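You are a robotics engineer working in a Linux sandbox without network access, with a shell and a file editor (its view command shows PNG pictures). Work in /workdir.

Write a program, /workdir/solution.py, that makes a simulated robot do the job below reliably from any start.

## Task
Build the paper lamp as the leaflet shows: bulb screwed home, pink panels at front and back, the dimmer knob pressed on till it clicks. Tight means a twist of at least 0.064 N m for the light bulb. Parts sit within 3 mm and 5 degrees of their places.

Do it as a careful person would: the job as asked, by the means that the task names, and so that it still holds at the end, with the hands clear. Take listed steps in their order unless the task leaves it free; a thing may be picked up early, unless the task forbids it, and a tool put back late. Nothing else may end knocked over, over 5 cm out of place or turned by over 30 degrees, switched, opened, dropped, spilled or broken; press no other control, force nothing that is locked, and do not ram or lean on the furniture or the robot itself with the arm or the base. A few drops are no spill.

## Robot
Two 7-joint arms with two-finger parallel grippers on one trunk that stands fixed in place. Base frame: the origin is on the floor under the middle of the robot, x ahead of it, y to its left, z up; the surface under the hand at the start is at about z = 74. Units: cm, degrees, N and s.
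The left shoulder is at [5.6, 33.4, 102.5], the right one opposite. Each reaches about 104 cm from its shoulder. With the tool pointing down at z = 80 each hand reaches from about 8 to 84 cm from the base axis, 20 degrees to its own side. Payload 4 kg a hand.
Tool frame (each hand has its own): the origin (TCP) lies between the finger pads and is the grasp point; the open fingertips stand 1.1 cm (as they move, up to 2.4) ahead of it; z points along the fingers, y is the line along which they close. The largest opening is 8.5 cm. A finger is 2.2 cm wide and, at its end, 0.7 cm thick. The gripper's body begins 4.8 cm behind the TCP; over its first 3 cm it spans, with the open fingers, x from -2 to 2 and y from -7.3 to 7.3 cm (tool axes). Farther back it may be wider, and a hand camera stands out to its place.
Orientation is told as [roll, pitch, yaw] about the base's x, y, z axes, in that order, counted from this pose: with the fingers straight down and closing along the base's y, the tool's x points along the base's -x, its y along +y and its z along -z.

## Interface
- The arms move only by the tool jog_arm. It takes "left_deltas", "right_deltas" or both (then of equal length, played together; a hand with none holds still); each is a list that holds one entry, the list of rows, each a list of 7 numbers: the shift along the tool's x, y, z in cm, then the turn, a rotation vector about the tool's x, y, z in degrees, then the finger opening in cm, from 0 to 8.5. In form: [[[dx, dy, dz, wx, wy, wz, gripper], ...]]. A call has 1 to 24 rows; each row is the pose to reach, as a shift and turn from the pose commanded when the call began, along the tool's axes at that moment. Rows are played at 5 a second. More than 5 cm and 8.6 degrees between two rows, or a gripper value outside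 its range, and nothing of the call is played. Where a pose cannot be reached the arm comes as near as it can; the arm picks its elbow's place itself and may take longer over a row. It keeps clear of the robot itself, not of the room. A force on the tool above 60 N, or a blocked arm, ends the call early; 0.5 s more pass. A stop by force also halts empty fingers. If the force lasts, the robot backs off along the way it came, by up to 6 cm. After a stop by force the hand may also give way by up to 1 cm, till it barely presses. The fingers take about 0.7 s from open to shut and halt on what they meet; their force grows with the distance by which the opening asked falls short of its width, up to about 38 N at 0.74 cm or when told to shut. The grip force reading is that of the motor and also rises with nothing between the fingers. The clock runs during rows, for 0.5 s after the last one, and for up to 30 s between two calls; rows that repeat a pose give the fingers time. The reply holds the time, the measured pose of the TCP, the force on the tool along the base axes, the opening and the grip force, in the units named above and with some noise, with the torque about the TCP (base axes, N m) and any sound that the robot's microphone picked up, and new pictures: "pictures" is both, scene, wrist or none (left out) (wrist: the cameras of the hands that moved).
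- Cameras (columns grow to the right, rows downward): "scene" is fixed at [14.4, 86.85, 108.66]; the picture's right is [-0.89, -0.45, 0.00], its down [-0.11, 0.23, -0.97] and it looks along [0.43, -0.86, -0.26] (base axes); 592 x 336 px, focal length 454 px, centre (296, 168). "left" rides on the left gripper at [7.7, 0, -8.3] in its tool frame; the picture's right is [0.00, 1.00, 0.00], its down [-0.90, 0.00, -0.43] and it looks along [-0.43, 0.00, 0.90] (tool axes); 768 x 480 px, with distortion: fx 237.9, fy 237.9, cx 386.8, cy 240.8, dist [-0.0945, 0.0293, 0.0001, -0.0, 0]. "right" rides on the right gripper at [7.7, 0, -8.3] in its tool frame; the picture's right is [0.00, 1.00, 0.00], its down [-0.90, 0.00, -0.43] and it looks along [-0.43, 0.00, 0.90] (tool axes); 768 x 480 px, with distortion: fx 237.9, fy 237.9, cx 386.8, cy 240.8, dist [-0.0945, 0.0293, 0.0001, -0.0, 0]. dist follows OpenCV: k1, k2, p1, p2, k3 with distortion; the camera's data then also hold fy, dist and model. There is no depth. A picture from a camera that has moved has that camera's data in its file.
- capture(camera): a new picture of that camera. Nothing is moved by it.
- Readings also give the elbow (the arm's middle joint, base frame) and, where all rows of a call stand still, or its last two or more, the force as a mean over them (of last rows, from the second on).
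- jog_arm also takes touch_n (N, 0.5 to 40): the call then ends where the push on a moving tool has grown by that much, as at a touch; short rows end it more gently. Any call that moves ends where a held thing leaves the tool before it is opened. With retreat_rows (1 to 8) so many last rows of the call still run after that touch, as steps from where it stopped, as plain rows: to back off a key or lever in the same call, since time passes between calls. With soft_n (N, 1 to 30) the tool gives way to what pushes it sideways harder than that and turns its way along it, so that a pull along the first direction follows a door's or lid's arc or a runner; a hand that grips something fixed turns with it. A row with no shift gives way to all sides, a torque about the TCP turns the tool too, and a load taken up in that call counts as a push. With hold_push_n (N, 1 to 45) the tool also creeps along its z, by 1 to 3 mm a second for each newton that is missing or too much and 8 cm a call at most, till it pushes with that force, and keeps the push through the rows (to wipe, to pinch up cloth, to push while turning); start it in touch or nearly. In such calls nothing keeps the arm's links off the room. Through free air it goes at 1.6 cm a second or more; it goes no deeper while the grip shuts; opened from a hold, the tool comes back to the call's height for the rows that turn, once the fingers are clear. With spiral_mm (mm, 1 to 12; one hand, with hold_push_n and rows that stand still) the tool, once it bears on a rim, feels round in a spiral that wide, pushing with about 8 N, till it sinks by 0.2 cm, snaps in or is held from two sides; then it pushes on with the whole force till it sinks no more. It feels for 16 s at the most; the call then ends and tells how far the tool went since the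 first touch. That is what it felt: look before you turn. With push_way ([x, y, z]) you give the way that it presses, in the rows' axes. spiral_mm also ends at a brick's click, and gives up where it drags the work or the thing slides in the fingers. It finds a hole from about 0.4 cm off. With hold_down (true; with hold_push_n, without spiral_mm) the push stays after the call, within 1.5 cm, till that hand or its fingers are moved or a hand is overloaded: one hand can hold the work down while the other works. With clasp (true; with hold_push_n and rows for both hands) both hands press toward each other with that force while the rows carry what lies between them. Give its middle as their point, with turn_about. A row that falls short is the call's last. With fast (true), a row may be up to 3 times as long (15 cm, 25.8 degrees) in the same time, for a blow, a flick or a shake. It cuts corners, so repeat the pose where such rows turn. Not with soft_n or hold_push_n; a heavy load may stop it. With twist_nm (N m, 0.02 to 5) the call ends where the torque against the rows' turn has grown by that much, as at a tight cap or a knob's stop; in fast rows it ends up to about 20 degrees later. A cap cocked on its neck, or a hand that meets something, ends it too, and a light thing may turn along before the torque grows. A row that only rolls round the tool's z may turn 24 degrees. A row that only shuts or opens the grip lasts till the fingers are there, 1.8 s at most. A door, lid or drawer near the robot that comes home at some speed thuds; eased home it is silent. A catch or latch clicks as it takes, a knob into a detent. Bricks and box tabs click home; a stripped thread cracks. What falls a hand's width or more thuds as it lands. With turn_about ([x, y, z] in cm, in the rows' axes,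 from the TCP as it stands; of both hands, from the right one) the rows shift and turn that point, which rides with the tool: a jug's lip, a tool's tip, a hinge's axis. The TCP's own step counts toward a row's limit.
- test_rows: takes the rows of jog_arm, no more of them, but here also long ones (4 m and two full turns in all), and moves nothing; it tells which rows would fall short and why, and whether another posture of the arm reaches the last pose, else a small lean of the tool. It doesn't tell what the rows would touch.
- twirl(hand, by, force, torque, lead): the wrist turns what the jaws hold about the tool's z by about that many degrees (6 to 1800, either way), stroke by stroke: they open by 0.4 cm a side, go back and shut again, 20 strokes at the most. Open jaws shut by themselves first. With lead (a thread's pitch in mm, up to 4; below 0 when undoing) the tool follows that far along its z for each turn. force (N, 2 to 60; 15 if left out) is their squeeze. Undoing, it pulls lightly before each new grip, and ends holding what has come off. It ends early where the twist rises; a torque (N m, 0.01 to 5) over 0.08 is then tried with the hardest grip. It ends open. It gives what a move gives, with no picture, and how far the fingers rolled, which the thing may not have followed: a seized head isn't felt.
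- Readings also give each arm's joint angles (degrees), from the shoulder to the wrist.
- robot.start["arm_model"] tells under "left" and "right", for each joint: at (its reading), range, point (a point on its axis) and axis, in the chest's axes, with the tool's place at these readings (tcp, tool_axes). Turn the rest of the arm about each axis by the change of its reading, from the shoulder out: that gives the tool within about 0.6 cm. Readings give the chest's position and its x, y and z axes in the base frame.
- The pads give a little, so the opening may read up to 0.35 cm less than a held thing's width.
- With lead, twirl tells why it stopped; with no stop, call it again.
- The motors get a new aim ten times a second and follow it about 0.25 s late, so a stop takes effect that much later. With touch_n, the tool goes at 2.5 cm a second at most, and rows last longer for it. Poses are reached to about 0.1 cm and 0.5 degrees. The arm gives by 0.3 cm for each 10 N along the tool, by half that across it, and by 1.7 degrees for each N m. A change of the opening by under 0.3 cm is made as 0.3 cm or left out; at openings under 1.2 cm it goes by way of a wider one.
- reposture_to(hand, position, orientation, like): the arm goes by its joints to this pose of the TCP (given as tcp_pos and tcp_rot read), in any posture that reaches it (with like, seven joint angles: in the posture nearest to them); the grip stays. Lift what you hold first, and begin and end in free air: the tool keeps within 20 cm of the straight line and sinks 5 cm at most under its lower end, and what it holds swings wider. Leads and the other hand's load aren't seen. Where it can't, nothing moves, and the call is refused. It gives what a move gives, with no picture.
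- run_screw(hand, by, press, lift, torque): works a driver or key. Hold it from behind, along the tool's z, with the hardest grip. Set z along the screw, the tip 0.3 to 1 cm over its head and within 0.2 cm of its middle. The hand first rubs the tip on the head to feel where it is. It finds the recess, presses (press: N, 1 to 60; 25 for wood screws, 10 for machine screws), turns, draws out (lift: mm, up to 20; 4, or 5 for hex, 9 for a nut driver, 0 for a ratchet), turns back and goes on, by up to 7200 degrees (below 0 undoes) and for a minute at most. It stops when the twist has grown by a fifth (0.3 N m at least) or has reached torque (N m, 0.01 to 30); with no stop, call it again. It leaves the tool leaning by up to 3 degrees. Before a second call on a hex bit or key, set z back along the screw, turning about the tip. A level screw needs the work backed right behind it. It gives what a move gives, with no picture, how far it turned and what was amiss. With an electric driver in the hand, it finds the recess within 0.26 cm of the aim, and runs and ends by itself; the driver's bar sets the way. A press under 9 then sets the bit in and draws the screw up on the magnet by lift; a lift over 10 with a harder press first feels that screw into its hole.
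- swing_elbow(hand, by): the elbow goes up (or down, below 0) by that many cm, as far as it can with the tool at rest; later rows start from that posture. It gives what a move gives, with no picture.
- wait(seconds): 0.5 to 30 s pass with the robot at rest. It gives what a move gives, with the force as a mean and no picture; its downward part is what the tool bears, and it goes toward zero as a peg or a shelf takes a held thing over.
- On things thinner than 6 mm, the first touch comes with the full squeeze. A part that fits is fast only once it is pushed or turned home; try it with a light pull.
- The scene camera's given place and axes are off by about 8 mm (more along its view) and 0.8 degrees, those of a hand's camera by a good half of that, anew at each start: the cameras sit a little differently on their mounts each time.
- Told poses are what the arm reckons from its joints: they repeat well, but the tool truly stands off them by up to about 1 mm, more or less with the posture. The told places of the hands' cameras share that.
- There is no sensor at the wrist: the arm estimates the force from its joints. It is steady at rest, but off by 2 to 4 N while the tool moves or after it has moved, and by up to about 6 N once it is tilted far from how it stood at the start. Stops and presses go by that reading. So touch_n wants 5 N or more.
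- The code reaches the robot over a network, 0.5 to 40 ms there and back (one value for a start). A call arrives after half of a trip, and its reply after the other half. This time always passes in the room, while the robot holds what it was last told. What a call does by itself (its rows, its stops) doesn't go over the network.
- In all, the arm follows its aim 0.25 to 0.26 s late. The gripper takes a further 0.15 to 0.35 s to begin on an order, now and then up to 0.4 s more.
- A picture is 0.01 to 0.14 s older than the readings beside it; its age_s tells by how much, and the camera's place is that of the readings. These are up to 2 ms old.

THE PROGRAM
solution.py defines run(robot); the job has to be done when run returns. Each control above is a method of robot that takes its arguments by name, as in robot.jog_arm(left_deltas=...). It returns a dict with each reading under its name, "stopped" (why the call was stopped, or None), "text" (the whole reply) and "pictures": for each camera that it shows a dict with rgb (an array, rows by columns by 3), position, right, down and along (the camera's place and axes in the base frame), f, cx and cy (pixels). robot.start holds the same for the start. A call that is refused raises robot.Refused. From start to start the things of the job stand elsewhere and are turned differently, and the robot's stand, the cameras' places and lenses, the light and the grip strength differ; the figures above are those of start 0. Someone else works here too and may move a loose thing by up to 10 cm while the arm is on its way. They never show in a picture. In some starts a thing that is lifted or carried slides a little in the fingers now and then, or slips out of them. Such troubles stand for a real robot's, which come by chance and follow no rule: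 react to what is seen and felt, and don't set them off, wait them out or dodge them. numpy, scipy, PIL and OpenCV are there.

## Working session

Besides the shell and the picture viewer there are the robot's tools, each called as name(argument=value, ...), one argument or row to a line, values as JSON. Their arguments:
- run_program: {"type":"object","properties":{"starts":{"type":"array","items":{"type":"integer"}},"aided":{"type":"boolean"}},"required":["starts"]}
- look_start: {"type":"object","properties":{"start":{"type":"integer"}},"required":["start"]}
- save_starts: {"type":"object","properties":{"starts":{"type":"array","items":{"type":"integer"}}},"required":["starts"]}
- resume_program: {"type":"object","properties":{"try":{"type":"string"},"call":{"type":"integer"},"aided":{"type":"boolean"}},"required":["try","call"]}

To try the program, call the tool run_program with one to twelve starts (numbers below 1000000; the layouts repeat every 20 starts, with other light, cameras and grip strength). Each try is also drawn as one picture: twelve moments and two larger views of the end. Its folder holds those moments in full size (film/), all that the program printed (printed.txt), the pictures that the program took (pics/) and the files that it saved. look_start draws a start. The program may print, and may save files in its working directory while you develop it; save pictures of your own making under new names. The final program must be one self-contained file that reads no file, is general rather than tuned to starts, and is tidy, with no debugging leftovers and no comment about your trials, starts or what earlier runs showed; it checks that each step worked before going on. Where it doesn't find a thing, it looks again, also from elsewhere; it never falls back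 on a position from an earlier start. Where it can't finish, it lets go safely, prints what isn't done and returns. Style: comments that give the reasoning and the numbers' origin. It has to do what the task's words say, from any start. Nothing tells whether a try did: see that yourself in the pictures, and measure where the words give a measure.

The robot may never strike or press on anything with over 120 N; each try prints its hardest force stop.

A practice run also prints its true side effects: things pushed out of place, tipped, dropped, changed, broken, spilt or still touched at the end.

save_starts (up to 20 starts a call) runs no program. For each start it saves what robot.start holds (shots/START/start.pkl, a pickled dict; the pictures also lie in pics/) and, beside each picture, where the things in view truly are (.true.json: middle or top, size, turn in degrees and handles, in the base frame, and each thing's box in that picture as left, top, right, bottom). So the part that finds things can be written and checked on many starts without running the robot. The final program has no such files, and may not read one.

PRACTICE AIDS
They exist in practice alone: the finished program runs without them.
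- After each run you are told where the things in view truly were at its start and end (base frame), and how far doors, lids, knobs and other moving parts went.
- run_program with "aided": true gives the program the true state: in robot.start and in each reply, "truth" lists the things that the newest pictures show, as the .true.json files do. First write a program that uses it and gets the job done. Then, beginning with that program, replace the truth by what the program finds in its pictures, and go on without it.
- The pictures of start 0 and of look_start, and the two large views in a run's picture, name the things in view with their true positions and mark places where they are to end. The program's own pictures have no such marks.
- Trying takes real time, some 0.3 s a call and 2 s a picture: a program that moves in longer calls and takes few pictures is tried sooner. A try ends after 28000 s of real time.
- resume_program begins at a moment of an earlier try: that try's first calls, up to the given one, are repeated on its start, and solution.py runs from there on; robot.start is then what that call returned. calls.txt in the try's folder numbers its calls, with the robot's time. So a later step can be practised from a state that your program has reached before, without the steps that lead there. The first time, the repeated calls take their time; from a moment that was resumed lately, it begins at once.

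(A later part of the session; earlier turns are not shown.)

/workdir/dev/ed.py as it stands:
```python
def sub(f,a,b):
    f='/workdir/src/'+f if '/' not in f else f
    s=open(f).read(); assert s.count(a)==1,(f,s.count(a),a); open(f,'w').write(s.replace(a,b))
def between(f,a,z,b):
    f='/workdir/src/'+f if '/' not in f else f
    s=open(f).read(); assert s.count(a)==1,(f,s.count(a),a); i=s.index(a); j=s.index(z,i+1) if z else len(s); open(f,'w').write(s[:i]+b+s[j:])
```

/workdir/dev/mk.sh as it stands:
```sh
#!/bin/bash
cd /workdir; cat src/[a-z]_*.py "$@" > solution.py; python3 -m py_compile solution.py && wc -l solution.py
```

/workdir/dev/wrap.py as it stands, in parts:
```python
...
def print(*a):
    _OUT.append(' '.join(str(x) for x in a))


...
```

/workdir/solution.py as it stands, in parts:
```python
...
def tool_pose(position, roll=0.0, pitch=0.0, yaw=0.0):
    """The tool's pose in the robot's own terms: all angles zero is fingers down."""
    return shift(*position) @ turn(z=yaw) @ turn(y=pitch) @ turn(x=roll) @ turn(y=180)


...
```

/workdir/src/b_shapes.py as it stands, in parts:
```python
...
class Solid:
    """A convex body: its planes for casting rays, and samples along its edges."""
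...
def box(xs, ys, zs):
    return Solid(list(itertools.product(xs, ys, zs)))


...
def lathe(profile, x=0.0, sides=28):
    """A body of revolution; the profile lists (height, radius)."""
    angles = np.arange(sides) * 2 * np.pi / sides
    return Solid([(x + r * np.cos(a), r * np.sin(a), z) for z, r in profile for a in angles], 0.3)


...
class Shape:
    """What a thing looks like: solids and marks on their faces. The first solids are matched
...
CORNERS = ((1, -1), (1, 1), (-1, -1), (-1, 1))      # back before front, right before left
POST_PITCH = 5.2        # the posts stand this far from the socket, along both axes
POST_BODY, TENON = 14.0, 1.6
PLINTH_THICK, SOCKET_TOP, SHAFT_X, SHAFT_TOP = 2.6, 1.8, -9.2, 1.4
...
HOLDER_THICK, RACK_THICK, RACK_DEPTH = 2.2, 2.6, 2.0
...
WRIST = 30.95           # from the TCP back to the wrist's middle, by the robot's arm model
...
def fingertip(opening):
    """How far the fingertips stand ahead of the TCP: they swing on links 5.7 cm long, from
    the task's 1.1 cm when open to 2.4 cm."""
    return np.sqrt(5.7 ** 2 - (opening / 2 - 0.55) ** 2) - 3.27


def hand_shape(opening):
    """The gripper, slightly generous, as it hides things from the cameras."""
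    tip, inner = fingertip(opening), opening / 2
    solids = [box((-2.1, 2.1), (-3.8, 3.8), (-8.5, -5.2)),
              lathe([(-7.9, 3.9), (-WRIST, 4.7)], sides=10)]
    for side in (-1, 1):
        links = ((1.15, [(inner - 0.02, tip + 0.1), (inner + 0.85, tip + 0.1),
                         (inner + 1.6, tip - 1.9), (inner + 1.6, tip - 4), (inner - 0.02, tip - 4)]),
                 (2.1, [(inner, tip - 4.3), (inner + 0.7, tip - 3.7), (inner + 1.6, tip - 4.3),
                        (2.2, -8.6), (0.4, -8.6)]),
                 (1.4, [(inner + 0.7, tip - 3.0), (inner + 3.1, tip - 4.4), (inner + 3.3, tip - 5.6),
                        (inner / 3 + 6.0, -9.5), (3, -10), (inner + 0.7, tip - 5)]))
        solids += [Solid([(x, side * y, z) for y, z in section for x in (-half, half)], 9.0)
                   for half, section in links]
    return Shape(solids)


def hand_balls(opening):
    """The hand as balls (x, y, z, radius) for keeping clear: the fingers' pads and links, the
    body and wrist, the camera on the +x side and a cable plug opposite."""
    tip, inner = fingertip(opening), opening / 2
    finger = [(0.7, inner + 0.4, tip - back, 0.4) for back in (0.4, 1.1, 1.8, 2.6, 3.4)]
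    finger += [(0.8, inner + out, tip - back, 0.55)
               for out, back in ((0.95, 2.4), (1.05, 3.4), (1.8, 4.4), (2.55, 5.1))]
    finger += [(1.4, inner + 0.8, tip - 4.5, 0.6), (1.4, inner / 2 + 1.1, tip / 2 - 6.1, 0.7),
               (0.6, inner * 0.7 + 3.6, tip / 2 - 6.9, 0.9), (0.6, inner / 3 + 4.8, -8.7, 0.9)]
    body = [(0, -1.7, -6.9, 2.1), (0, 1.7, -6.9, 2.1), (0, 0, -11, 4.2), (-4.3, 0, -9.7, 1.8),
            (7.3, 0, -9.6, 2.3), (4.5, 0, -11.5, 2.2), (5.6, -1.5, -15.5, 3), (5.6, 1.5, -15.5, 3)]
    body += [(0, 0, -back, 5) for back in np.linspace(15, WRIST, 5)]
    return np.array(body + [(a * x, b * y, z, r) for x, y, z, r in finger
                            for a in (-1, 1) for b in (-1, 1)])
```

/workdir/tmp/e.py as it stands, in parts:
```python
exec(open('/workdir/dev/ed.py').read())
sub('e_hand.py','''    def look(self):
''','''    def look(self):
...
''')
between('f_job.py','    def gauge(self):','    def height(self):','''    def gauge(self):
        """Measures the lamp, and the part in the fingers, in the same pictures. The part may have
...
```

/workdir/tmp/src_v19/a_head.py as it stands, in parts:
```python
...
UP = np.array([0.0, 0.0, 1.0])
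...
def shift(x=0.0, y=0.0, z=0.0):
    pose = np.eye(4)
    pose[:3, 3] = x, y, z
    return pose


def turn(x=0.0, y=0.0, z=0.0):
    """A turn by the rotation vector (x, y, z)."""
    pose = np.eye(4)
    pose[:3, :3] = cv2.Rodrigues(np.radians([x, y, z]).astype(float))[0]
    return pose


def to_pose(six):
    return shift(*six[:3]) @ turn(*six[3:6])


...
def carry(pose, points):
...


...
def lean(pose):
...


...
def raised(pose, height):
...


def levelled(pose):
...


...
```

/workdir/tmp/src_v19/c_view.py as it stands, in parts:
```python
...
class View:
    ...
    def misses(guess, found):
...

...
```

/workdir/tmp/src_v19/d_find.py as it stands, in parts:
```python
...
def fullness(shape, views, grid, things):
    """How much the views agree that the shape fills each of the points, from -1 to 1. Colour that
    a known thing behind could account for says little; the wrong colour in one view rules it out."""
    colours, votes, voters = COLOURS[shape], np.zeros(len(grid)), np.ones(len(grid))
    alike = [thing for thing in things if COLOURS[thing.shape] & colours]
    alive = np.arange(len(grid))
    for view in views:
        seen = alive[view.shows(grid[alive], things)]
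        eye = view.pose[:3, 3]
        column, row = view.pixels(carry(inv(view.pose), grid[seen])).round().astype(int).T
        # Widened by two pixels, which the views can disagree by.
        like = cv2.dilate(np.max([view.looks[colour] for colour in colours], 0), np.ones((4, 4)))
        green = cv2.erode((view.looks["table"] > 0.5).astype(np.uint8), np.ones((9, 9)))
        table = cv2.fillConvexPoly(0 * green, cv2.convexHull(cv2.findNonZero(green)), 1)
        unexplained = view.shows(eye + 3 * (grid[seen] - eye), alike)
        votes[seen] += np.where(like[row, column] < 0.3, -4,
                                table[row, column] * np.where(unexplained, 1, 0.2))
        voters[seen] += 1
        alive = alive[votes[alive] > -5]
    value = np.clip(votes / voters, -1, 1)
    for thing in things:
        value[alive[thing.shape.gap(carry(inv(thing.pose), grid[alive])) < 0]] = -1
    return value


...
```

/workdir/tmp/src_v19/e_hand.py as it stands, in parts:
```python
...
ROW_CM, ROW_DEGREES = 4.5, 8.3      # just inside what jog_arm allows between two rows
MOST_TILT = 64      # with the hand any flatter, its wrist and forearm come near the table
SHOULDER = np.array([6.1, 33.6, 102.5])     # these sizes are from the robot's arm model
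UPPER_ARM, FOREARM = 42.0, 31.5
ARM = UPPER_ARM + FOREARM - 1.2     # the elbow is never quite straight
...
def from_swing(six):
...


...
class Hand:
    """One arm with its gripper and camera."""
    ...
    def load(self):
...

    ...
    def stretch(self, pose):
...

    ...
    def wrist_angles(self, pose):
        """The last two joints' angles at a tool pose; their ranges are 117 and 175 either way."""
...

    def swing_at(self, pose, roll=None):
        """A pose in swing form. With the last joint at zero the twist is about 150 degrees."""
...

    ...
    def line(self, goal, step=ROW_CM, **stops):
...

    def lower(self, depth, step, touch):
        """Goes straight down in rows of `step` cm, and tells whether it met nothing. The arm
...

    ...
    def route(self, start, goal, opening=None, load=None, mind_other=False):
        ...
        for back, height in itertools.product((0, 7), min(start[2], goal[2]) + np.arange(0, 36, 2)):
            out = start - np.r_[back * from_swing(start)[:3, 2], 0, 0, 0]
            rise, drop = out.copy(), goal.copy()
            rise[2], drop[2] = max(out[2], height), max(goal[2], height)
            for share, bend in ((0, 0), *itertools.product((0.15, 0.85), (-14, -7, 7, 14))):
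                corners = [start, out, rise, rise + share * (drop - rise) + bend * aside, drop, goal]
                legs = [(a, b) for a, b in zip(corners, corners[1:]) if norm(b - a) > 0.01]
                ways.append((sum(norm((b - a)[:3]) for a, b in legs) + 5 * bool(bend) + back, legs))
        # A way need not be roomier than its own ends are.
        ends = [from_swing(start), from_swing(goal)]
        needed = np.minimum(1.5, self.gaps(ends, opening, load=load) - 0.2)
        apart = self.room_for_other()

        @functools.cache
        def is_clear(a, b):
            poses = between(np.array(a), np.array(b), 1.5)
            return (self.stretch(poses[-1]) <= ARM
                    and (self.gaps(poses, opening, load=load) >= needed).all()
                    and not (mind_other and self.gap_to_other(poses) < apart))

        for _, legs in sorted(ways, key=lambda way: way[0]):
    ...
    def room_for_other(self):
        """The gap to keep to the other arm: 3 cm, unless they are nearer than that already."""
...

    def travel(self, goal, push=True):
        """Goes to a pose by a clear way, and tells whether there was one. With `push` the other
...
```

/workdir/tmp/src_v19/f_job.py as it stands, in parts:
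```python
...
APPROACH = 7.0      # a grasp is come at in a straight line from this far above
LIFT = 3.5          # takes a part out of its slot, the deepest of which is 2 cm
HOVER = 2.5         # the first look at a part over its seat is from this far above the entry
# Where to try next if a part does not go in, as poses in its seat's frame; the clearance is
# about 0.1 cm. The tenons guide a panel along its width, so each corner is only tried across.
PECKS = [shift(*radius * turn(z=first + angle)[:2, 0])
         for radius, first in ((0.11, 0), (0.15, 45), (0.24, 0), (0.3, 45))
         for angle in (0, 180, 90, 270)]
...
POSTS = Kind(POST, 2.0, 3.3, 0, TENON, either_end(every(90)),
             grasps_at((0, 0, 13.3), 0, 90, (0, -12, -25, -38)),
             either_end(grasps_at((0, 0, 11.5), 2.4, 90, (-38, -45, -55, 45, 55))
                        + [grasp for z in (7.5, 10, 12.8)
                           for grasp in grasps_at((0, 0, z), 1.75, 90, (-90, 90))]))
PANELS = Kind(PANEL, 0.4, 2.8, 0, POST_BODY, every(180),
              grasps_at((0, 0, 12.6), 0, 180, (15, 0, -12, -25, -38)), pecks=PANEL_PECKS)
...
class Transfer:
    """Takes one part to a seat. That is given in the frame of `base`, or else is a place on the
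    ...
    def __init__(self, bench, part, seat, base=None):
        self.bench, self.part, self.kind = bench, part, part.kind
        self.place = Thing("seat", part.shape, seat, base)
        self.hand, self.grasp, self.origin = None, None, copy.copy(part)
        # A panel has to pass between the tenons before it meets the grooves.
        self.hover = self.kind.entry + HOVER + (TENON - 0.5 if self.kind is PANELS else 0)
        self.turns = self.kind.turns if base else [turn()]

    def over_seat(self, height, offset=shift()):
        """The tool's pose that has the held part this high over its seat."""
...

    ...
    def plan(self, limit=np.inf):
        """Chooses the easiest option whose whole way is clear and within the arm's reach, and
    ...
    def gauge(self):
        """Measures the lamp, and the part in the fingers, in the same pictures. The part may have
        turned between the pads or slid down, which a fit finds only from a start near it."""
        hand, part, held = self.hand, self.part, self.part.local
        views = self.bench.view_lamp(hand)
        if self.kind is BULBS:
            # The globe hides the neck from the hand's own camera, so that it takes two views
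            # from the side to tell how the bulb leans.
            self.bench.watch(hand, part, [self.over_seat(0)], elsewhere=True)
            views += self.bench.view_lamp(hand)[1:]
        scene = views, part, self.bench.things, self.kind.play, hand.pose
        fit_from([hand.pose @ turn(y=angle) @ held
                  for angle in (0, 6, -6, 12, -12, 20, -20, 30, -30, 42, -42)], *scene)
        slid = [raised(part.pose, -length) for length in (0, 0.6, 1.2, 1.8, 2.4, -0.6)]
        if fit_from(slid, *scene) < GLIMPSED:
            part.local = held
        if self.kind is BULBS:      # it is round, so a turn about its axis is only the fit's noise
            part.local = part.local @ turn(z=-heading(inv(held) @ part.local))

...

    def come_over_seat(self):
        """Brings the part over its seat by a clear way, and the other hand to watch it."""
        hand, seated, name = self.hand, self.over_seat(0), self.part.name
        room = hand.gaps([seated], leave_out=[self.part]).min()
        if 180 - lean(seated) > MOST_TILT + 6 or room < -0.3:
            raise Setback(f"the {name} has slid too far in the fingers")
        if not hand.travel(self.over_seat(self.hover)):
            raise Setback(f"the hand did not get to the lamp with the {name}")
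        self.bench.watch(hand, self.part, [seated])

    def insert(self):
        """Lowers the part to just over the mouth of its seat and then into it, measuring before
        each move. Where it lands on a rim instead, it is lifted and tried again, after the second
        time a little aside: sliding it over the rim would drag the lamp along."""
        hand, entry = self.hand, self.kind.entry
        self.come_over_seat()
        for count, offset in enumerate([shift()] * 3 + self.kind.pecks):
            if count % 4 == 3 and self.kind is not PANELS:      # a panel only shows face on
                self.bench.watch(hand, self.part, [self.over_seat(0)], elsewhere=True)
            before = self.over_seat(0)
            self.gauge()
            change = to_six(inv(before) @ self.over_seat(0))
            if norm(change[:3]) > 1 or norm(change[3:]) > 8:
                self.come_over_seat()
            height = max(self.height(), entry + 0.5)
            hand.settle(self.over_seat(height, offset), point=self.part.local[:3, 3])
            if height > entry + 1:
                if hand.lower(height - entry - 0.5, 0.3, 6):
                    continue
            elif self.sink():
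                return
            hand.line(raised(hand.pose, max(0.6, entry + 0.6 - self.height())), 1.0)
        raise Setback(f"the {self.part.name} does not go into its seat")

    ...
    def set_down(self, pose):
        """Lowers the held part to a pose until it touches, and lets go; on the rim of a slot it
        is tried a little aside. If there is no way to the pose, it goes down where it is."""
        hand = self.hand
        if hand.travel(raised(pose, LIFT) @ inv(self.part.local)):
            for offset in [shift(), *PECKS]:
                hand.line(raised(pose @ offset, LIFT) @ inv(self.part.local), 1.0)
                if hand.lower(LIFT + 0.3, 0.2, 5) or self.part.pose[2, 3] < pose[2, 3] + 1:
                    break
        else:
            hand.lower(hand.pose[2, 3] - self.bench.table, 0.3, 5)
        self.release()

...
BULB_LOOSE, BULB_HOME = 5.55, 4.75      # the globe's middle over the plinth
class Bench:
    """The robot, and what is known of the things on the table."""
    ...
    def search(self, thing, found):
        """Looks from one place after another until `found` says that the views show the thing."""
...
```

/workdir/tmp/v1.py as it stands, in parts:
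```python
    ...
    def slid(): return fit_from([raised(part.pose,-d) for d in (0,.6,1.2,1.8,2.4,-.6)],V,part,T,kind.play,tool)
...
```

```bash
cd /workdir && cat > dev/p2.py <<'EOF'
# offline planning of posts..lid on all layouts: p2.py [srcdir] [layouts]
import sys,glob,re,pickle,time
d=sys.argv[1]
exec(compile(''.join(open(f).read() for f in sorted(glob.glob(d+'/[a-z]_*.py'))),'lib','exec'))
class R:
    Refused=Exception
    def __init__(s,st): s.start=st
lay={}
for f in sorted(glob.glob('/workdir/runs/*/debug.txt')):
    t=open(f).read();fo={m[0]:to_pose(np.array(m[1].split(),float)) for m in re.findall(r'^found ([a-z ]+) \[([^\]]*)\]',t,re.M)[::-1]}
    if len(fo)==7: lay[int(re.search(r'start(\d+)',f).group(1))%20]=fo
Hand.pose=property(lambda s:s.home)
Hand.swing=property(lambda s:s.swing_at(s.home))
Hand.has_room=lambda s,path,push=True:(PATH.append(path),max(map(s.stretch,path))<=ARM)[1]
st=pickle.load(open('/workdir/shots/0/start.pkl','rb'))
for k in [int(a) for a in sys.argv[2:]] or range(20):
    if k not in lay: print(k,'none');continue
    fo=lay[k];b=Bench(R(st))
    for t in (b.plinth,b.holder,b.rack,b.frame,b.lid): t.pose=fo[t.name]
    b.plinth.pose=levelled(b.plinth.pose);b.plinth.local[2,3]=76.55;b.table=73.95
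    b.bulb.carrier,b.bulb.local=b.plinth,shift(z=BULB_HOME);b.knob.carrier,b.knob.local=b.plinth,shift(SHAFT_X)
    b.things=[b.plinth,b.holder,b.rack,b.frame,b.lid,b.bulb,b.knob]+b.posts+b.panels
    posts = sorted(b.posts, key=lambda post: norm((post.pose - b.plinth.pose)[:2, 3]))
    steps=[(p,shift(a*POST_PITCH,c*POST_PITCH)) for p,(a,c) in zip(posts,CORNERS)]
    order=np.random.default_rng(k).permutation(4)
    steps+=list(zip([b.panels[i] for i in order],[shift(0,5.2),shift(0,-5.2),shift(5.2)@turn(z=90),shift(-5.2)@turn(z=90)]))+[(b.frame,shift(z=14)),(b.lid,shift(z=15.2))]
    out=[];t0=time.time()
    for p,seat in steps:
        PATH=[];t=Transfer(b,p,seat,b.plinth)
        if t.plan():
            path=PATH[-1];i=[j for j in range(len(path)-1) if path[j] is path[j+1]][0]
            on=path[i+2:-2]
            out.append('%s%2.0f/%3.0f/%3.0f%s'%(t.hand.name[0],180-lean(path[-1]),max(q[2,3] for q in on),norm(np.diff([q[:3,3] for q in on],axis=0),axis=1).sum(),'!' if max(map(t.hand.strain,on))==np.inf else ' '))
        else: out.append('NONE        ')
        p.carrier,p.local=b.plinth,seat
    print('%2d'%k,' '.join(out),'%.0fs'%(time.time()-t0),flush=True)
EOF
python3 - <<'EOF'
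exec(open('dev/ed.py').read())
sub('e_hand.py','''MOST_TILT = 64 ''','''SLIDE = 3.7     # the pads cover this much of a post or panel, so it can slide that far and be held
MOST_TILT = 64 ''')
sub('e_hand.py','''        # A way need not be roomier than its own ends are.
        ends = [from_swing(start), from_swing(goal)]
        needed = np.minimum(1.5, self.gaps(ends, opening, load=load) - 0.2)
        apart = self.room_for_other()
''','''
        def gaps(poses):
            """As the load is held, and as if it had slid down by all but the margin."""
            return np.array([self.gaps([raised(pose, -sag) for pose in poses], opening, load=load)
                             for sag in ((0, SLIDE - MARGIN) if load else (0,))])

        # A way need not be roomier than its own ends are.
        needed = np.minimum(MARGIN, gaps([from_swing(start), from_swing(goal)]) - 0.2)
        apart = self.room_for_other()
''')
sub('e_hand.py','''            return (self.stretch(poses[-1]) <= ARM
                    and (self.gaps(poses, opening, load=load) >= needed).all()
''','''            return (self.stretch(poses[-1]) <= ARM and (gaps(poses) >= needed).all()
''')
sub('e_hand.py','''SLIDE = 3.7 ''','''MARGIN = 1.5    # kept from all things on the way, for the errors of their places and the arm's lag
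SLIDE = 3.7 ''')
sub('f_job.py','''LIFT = 3.5          # takes a part out of its slot, the deepest of which is 2 cm
HOVER = 2.5         # the first look at a part over its seat is from this far above the entry
''','''LIFT = RACK_DEPTH + SLIDE       # takes a part out of the deepest slot even if it slides
''')
sub('f_job.py','''        # A panel has to pass between the tenons before it meets the grooves.
        self.hover = self.kind.entry + HOVER + (TENON - 0.5 if self.kind is PANELS else 0)
''','''        # The first look is from so high that a part that has slid down is still clear of the
        # lamp, and a panel of the tenons. Small parts cannot slide far.
        self.hover = self.kind.entry + {POSTS: SLIDE, PANELS: TENON + SLIDE}.get(self.kind, 2.5)
''')
EOF
export OMP_NUM_THREADS=1 OPENBLAS_NUM_THREADS=1
(timeout 560 python3 dev/p2.py tmp/src_v19 > tmp/p0.txt 2>&1 & timeout 560 python3 dev/p2.py src > tmp/p1.txt 2>&1; wait); paste -d'\n' tmp/p0.txt tmp/p1.txt
```

```text
 0 l25/ 94/ 26  l 0/ 94/ 20  l 0/ 95/ 45  l 0/ 94/ 31  r 0/107/ 47  r 0/107/ 42  r15/107/ 46  r 0/107/ 35  l 0/ 97/ 33  l15/ 98/ 56  2s
 0 l25/ 95/ 26  l 0/ 95/ 20  l12/ 97/ 46  l 0/ 95/ 31  r15/109/ 47  r 0/108/ 42  r15/109/ 46  r 0/108/ 37  l 0/ 98/ 34  l15/100/ 59  4s
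 1 l 0/ 94/ 26  l 0/ 94/ 22  l 0/ 95/ 47  l 0/ 94/ 33  r 0/107/ 55  r 0/107/ 38  r 0/107/ 41  r 0/107/ 43  l10/ 97/ 34  l15/ 98/ 55  3s
 1 l 0/ 95/ 26  l 0/ 95/ 22  l 0/ 97/ 48  l 0/ 95/ 33  r 0/109/ 56  r 0/108/ 38  r 0/109/ 42  r 0/109/ 43  l10/ 98/ 35  l15/100/ 57  4s
 2 l 0/ 94/ 22  l 0/ 94/ 17  l 0/ 95/ 43  l 0/ 94/ 29  r 0/107/ 36  r 0/107/ 27  r 0/107/ 41  r 0/107/ 42  l10/ 97/ 30  l15/ 98/ 46  3s
 2 l 0/ 95/ 22  l 0/ 95/ 17  l 0/ 97/ 44  l 0/ 95/ 29  r 0/109/ 36  r 0/108/ 28  r 0/109/ 43  r 0/109/ 43  l10/ 98/ 30  l15/ 99/ 49  4s
 3 r38/ 94/ 27  l 0/ 94/ 20  l12/ 95/ 46  l 0/ 94/ 32  r 0/107/ 42  r 0/107/ 28  r 0/107/ 37  r 0/107/ 45  r 0/ 97/ 37  l15/ 98/ 51  3s
 3 r38/ 95/ 27  l 0/ 95/ 20  l12/ 97/ 47  l 0/ 95/ 32  r 0/109/ 42  r 0/108/ 31  r 0/109/ 43  r 0/108/ 47  r 0/ 98/ 38  l15/100/ 52  4s
 4 r38/ 94/ 25  l 0/ 94/ 19  l 0/ 95/ 45  l 0/ 94/ 31  r 0/107/ 34  r 0/107/ 34  r 0/107/ 36  r 0/107/ 36  l 0/ 97/ 26  l 0/ 98/ 53  3s
 4 r38/ 95/ 25  l 0/ 95/ 19  l 0/ 97/ 46  l 0/ 95/ 31  r 0/109/ 35  r 0/108/ 34  r 0/109/ 37  r 0/109/ 36  l 0/ 98/ 27  l 0/ 99/ 56  3s
 5 r38/ 94/ 27  l 0/ 94/ 21  l12/ 95/ 46  l 0/ 94/ 33  r 0/107/ 34  r 0/107/ 30  r 0/107/ 30  r 0/107/ 43  l 0/ 97/ 35  l15/ 98/ 59  3s
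 5 r38/ 95/ 27  l 0/ 95/ 21  l12/ 97/ 47  l 0/ 95/ 33  r 0/109/ 35  r 0/108/ 30  r15/109/ 35  r 0/109/ 45  l 0/ 98/ 36  l15/100/ 62  4s
 6 r 0/ 94/ 24  l 0/ 94/ 19  l 0/ 95/ 44  l 0/ 94/ 30  r 0/107/ 48  r 0/107/ 21  r 0/107/ 38  r 0/107/ 34  r10/ 98/ 35  l15/ 98/ 54  3s
 6 r 0/ 95/ 24  l 0/ 95/ 19  l 0/ 97/ 45  l 0/ 95/ 30  r 0/109/ 48  r 0/108/ 23  r 0/109/ 38  r 0/109/ 36  r10/ 98/ 33  l15/ 99/ 55  4s
 7 l 0/ 94/ 22  l 0/ 94/ 17  l 0/ 95/ 42  l 0/ 94/ 28  r 0/107/ 54  r 0/107/ 31  r15/107/ 45  r 0/107/ 35  l 0/ 97/ 29  l15/ 98/ 52  3s
 7 l 0/ 95/ 22  l 0/ 95/ 17  l 0/ 97/ 43  l 0/ 95/ 28  r15/109/ 55  r 0/108/ 31  r15/109/ 45  r 0/109/ 36  l 0/ 98/ 30  l15/100/ 57  4s
 8 l 0/ 94/ 22  l 0/ 94/ 17  l 0/ 95/ 42  l 0/ 94/ 27  r 0/107/ 41  r 0/107/ 37  r15/107/ 33  r 0/107/ 48  l20/ 97/ 39  l30/ 98/ 55  3s
 8 l 0/ 95/ 22  l 0/ 95/ 17  l 0/ 97/ 43  l 0/ 95/ 27  r 0/109/ 42  r 0/108/ 37  r15/109/ 40  r 0/108/ 51  l20/ 98/ 40  l30/100/ 57  4s
 9 l 0/ 94/ 19  l 0/ 94/ 15  l 0/ 95/ 40  l 0/ 94/ 27  r 0/107/ 35  r 0/107/ 36  r 0/107/ 30  r 0/107/ 38  l10/ 97/ 31  l30/ 99/ 53  3s
 9 l 0/ 95/ 19  l 0/ 95/ 15  l 0/ 97/ 41  l 0/ 95/ 27  r 0/109/ 36  r 0/108/ 36  r15/109/ 34  r 0/108/ 40  l10/ 98/ 32  l30/ 99/ 51  4s
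10 l 0/ 94/ 17  l 0/ 94/ 13  l 0/ 95/ 38  l 0/ 94/ 25  r 0/107/ 47  r 0/107/ 26  r15/107/ 39  r 0/107/ 48  l 0/ 97/ 28  l15/ 98/ 45  3s
10 l 0/ 95/ 17  l 0/ 95/ 13  l 0/ 97/ 39  l 0/ 95/ 25  r 0/109/ 47  r 0/108/ 28  r15/109/ 46  r 0/109/ 52  l 0/ 98/ 29  l15/100/ 48  4s
11 l25/ 94/ 32  l25/ 94/ 26  l25/ 95/ 57  l 0/ 94/ 35  r 0/107/ 31  r 0/107/ 28  r15/107/ 38  r 0/107/ 34  r 0/ 97/ 34  l30/ 98/ 48  3s
11 l25/ 95/ 32  l25/ 95/ 26  l25/ 97/ 58  l 0/ 95/ 35  r15/109/ 32  r 0/108/ 28  r15/109/ 40  r 0/109/ 34  r 0/ 98/ 35  l30/100/ 49  4s
12 l 0/ 94/ 25  l 0/ 94/ 20  l 0/ 95/ 45  l 0/ 94/ 32  r 0/107/ 48  r 0/107/ 29  r15/107/ 28  r 0/107/ 44  l 0/ 97/ 26  l15/ 98/ 53  3s
12 l25/ 95/ 26  l 0/ 95/ 20  l 0/ 97/ 46  l 0/ 95/ 31  r 0/109/ 48  r 0/108/ 29  r15/109/ 33  r 0/108/ 48  l 0/ 98/ 27  l15/100/ 55  4s
13 l 0/ 94/ 25  l 0/ 94/ 20  l 0/ 95/ 45  l 0/ 94/ 31  r 0/107/ 39  r 0/107/ 27  r 0/107/ 34! r 0/107/ 46  l 0/ 97/ 35  l 0/ 98/ 54  3s
13 l25/ 95/ 27  l 0/ 95/ 20  l 0/ 97/ 46  l 0/ 95/ 31  r 0/109/ 40  r 0/108/ 30  r 0/109/ 43  r 0/108/ 49  l 0/ 98/ 37  l 0/ 99/ 57  4s
14 l25/ 94/ 28  l 0/ 94/ 22  l 0/ 95/ 47  l 0/ 94/ 34  r15/107/ 55  r 0/107/ 26  r15/107/ 41  r15/107/ 43  l 0/ 97/ 28  l 0/ 98/ 46  2s
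14 l25/ 95/ 28  l 0/ 95/ 22  l 0/ 97/ 48  l 0/ 95/ 34  r15/109/ 56  r15/108/ 28  r25/108/ 33  r15/108/ 45  l 0/ 98/ 29  l 0/ 99/ 48  3s
15 l 0/ 94/ 28  l 0/ 94/ 24  l 0/ 95/ 49  l 0/ 94/ 36  r 0/107/ 49  r 0/107/ 26  r15/107/ 29  r 0/107/ 37  l 0/ 97/ 27  l30/ 99/ 58  3s
15 l 0/ 95/ 28  l 0/ 95/ 24  l 0/ 97/ 50  l 0/ 95/ 36  r 0/109/ 49  r 0/108/ 26  r15/109/ 29  r 0/108/ 40  l 0/ 98/ 28  l30/100/ 56  3s
16 l 0/ 94/ 15  l 0/ 94/ 11  l 0/ 95/ 37  l 0/ 94/ 24  r 0/107/ 49  r 0/107/ 38  r15/107/ 30  r 0/107/ 37  l 0/ 97/ 31  l 0/ 98/ 54  3s
16 l 0/ 95/ 15  l 0/ 95/ 11  l 0/ 97/ 38  l 0/ 95/ 24  r15/109/ 49  r 0/108/ 39  r15/109/ 34  r15/108/ 39  l 0/ 98/ 32  l 0/ 99/ 56  4s
17 r38/ 94/ 29  l 0/ 94/ 22  l12/ 94/ 42  l 0/ 94/ 32  r 0/107/ 49  r 0/107/ 26  r 0/107/ 37  r 0/107/ 33  r 0/ 97/ 38  l15/ 98/ 44  3s
17 r38/ 95/ 29  l 0/ 95/ 22  l12/ 95/ 42  l 0/ 95/ 32  r 0/109/ 49  r 0/108/ 26  r15/109/ 39  r 0/109/ 33  r 0/ 98/ 39  l15/100/ 46  4s
18 l25/ 94/ 25  l 0/ 94/ 19  l 0/ 95/ 43  l 0/ 94/ 29  r15/107/ 51  r 0/107/ 28  r15/107/ 41  r15/107/ 32  l 0/ 97/ 34  l15/ 98/ 56  2s
18 l25/ 95/ 25  l 0/ 95/ 19  l 0/ 97/ 44  l 0/ 95/ 29  r15/109/ 52  r 0/108/ 28  r15/109/ 41! r15/108/ 32  l 0/ 98/ 35  l15/100/ 59  3s
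19 l 0/ 94/ 27  l 0/ 94/ 22  l 0/ 94/ 42  l 0/ 94/ 31  r 0/107/ 35  r 0/107/ 30  r 0/107/ 40  r 0/107/ 37  l10/ 97/ 30  l30/ 99/ 58  3s
19 l 0/ 95/ 27  l 0/ 95/ 22  l 0/ 95/ 42  l 0/ 95/ 31  r 0/109/ 35  r 0/108/ 30  r 0/109/ 42  r 0/109/ 37  l10/ 98/ 31  l30/100/ 56  4s
```

```bash
cd /workdir && python3 - <<'EOF'
exec(open('dev/ed.py').read())
between('f_job.py','''        # The first look is from so high''','''        self.turns = self.kind.turns if''','''        # The height at which the part is just clear of the lamp: a panel has to pass between the
        # tenons before it meets the grooves. It comes in higher by as much as it may have slid.
        self.clear = self.kind.entry + (TENON if self.kind is PANELS else 0)
        self.hover = self.clear + (SLIDE if self.kind in (POSTS, PANELS) else 2.5)
''')
sub('f_job.py','''    def come_over_seat(self):''','''    def come_over_seat(self, height):''')
sub('f_job.py','''hand.travel(self.over_seat(self.hover))''','''hand.travel(self.over_seat(height))''')
sub('f_job.py','''        self.come_over_seat()
        for count''','''        self.come_over_seat(self.hover)
        for count''')
sub('f_job.py','''                self.come_over_seat()
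''','''                self.come_over_seat(self.clear + 2)
''')
sub('f_job.py','''        hand = self.hand
        if hand.travel(raised(pose, LIFT) @ inv(self.part.local)):
            for offset in [shift(), *PECKS]:
                hand.line(raised(pose @ offset, LIFT) @ inv(self.part.local), 1.0)
                if hand.lower(LIFT + 0.3, 0.2, 5)''','''        hand, high = self.hand, RACK_DEPTH + MARGIN
        if hand.travel(raised(pose, high) @ inv(self.part.local)):
            for offset in [shift(), *PECKS]:
                hand.line(raised(pose @ offset, high) @ inv(self.part.local), 1.0)
                if hand.lower(high + 0.3, 0.2, 5)''')
s=open('dev/p2.py').read()
s=s.replace("        else: out.append('NONE","""            if max(map(t.hand.strain,on))==np.inf:
                for q in on: print('    ',q[:3,3].round(1),t.hand.wrist_angles(q).round(),round(t.hand.stretch(q),1),round(norm(carry(q,(0,0,-WRIST))-t.hand.shoulder-UPPER_ARM*UP)-FOREARM,1))
        else: out.append('NONE""")
open('dev/p2.py','w').write(s)
EOF
python3 dev/p2.py src 18
```

```text
     [ 64.1 -29.   96.9] [ 59. -11.] 56.0 21.9
     [ 64.1 -29.  100.9] [64. -9.] 57.8 20.7
     [ 64.1 -29.  104.9] [70. -7.] 59.9 19.8
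     [ 64.1 -29.  108.9] [77. -5.] 62.1 19.2
     [ 64.1 -29.  108.9] [77. -5.] 62.1 19.2
     [ 64.  -26.2 108.9] [79.  0.] 62.8 20.0
     [ 63.9 -23.3 108.9] [80.  6.] 63.6 20.8
     [ 63.7 -20.5 108.9] [82. 12.] 64.4 21.8
     [ 63.6 -17.6 108.9] [84. 18.] 65.3 22.8
     [ 63.5 -14.8 108.9] [86. 24.] 66.3 24.0
     [ 63.3 -11.9 108.9] [88. 30.] 67.3 25.2
     [ 63.2  -9.  108.9] [90. 36.] 68.4 26.5
     [ 63.   -6.2 108.9] [93. 42.] 69.5 27.8
     [ 62.9  -3.3 108.9] [96. 49.] 70.6 29.2
     [ 62.8  -0.5 108.9] [100.  55.] 71.8 30.7
     [ 62.8  -0.5 108.9] [100.  55.] 71.8 30.7
     [ 62.8  -0.5 108.4] [98. 55.] 71.6 30.8
     [ 62.8  -0.5 108.4] [98. 55.] 71.6 30.8
18 l25/ 95/ 25  l 0/ 95/ 19  l 0/ 97/ 44  l 0/ 95/ 29  r15/109/ 52  r 0/108/ 28  r15/109/ 41! r15/108/ 32  l 0/ 98/ 35  l15/100/ 59  4s
```

```bash
cd /workdir && python3 - <<'EOF'
exec(open('dev/ed.py').read())
sub('f_job.py','(0, 0.6, 1.2, 1.8, 2.4, -0.6)]','(0, 0.6, 1.2, 1.8, 2.4, 3.0, -0.6)]')
EOF
awk 'length>100{print FILENAME":"FNR": "$0}' src/*.py
```

```text
src/b_shapes.py:229:                          (inner + 1.6, tip - 1.9), (inner + 1.6, tip - 4), (inner - 0.02, tip - 4)]),
src/b_shapes.py:232:                  (1.4, [(inner + 0.7, tip - 3.0), (inner + 3.1, tip - 4.4), (inner + 3.3, tip - 5.6),
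src/c_view.py:123:         offset = steps[best] + 0.25 * (before - after) / np.minimum(before - 2 * peak + after, -1e-6)
src/c_view.py:150:         slopes = np.stack([misses(x + step, found) - miss for step in 1e-3 * np.eye(len(x))], 1) / 1e-3
src/d_find.py:53:     kernels = (cv2.warpAffine(kernel, cv2.getRotationMatrix2D((half, half), -angle, 1), kernel.shape)
src/d_find.py:122:     a known thing behind could account for says little; the wrong colour in one view rules it out."""
src/e_hand.py:227:                 corners = [start, out, rise, rise + share * (drop - rise) + bend * aside, drop, goal]
src/f_job.py:344:             if not hand.held and hand.travel(tool_pose((x, y * hand.side, 104), pitch=pitch), False):
```

```bash
cd /workdir && python3 - <<'EOF'
exec(open('dev/ed.py').read())
between('b_shapes.py','''    tip, inner = fingertip(opening), opening / 2
    solids = [box((-2.1''','''def hand_balls''','''    tip, pad = fingertip(opening), opening / 2
    body = [box((-2.1, 2.1), (-3.8, 3.8), (-8.5, -5.2)),
            lathe([(-7.9, 3.9), (-WRIST, 4.7)], sides=10)]
    # A finger and its two links, each as its half width and its section in y and z.
    links = ((1.15, [(pad - 0.02, tip + 0.1), (pad + 0.85, tip + 0.1), (pad + 1.6, tip - 1.9),
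                     (pad + 1.6, tip - 4), (pad - 0.02, tip - 4)]),
             (2.1, [(pad, tip - 4.3), (pad + 0.7, tip - 3.7), (pad + 1.6, tip - 4.3),
                    (2.2, -8.6), (0.4, -8.6)]),
             (1.4, [(pad + 0.7, tip - 3.0), (pad + 3.1, tip - 4.4), (pad + 3.3, tip - 5.6),
                    (pad / 3 + 6.0, -9.5), (3, -10), (pad + 0.7, tip - 5)]))
    return Shape(body + [Solid([(x, side * y, z) for y, z in section for x in (-half, half)], 9.0)
                         for side in (-1, 1) for half, section in links])


''')
sub('c_view.py','''        offset = steps[best] + 0.25 * (before - after) / np.minimum(before - 2 * peak + after, -1e-6)
''','''        curve = np.minimum(before - 2 * peak + after, -1e-6)
        offset = steps[best] + 0.25 * (before - after) / curve      # the top of a parabola
''')
sub('c_view.py','''        slopes = np.stack([misses(x + step, found) - miss for step in 1e-3 * np.eye(len(x))], 1) / 1e-3
''','''        slopes = np.stack([misses(x + 1e-3 * way, found) - miss for way in np.eye(len(x))], 1) * 1e3
''')
sub('d_find.py','''    kernels = (cv2.warpAffine(kernel, cv2.getRotationMatrix2D((half, half), -angle, 1), kernel.shape)
               for angle in angles)
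    scores = np.array([cv2.filter2D(seen, -1, turned, borderType=cv2.BORDER_REPLICATE)
                       for turned in kernels])
''','''    turns = (cv2.getRotationMatrix2D((half, half), -angle, 1) for angle in angles)
    scores = np.array([cv2.filter2D(seen, -1, cv2.warpAffine(kernel, turned, kernel.shape),
                                    borderType=cv2.BORDER_REPLICATE) for turned in turns])
''')
sub('d_find.py','''from -1 to 1. Colour that
    a known thing behind could account for says little; the wrong colour in one view rules it out."""''','''from -1 to 1. Colour that
    a known thing behind could account for says little; a wrong colour in one view outweighs it."""''')
sub('e_hand.py','''                corners = [start, out, rise, rise + share * (drop - rise) + bend * aside, drop, goal]
''','''                via = rise + share * (drop - rise) + bend * aside
                corners = [start, out, rise, via, drop, goal]
''')
sub('f_job.py','''            if not hand.held and hand.travel(tool_pose((x, y * hand.side, 104), pitch=pitch), False):
''','''            pose = tool_pose((x, y * hand.side, 104), pitch=pitch)
            if not hand.held and hand.travel(pose, push=False):
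''')
EOF
awk 'length>100{print FILENAME":"FNR": "$0}' src/*.py; dev/mk.sh; grep -n -B3 -A2 '^# -----' solution.py | head -60; python3 -m pyflakes solution.py; cp -r src tmp/src_v20; dev/mk.sh dev/wrap.py; df -h /workdir | tail -1
```

```text
1752 solution.py
33-    """Something is not as it was taken to be; a new look and another try may mend it."""
34-
35-
36:# ---------------------------------------------------------------------------------- poses
37-
38-def shift(x=0.0, y=0.0, z=0.0):
--
90-    return vectors / (norm(vectors, axis=-1, keepdims=True) + 1e-12)
91-
92-
93:# --------------------------------------------------------------------------------- shapes
94-
95-class Solid:
--
343-                            for a in (-1, 1) for b in (-1, 1)])
344-
345-
346:# --------------------------------------------------------------------------------- seeing
347-
348-def ramp(value, zero, one):
--
553-    return align(pairs, place, (0.3, 0.3, 0.2, 0.3, 0.3, 0.6), (6, 3, 2, 2), things)
554-
555-
556:# -------------------------------------------------------------------------------- finding
557-
558-CELL = 0.4                                  # the maps' grid: the knob is six cells wide
--
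752-    if not found:
753-        thing.carrier, thing.local = before
754-    return found
755:# --------------------------------------------------------------------------------- moving
756-
757-ROW_CM, ROW_DEGREES = 4.5, 8.3      # just inside what jog_arm allows between two rows
--
1051-                self.take_working_posture()
1052-
1053-
1054:# ------------------------------------------------------------------------------- handling
1055-
1056-APPROACH = 7.0      # a grasp is come at in a straight line from this far above
--
1359-            hand.line(above(hand.pose, 4.0), 1.5)
1360-
1361-
1362:# ------------------------------------------------------------------------------------ job
1363-
1364-# Where the left hand looks from (x, y, pitch), the right one opposite; 104 cm clears the kit.
1892 solution.py
/dev/vda        252G  4.7G   77G   6% /
python3.13: No module named pyflakes
```

```bash
cd /workdir && printf '\n\n' >> src/d_find.py && cp src/d_find.py tmp/src_v20/ && dev/mk.sh dev/wrap.py
```

```text
1894 solution.py
```

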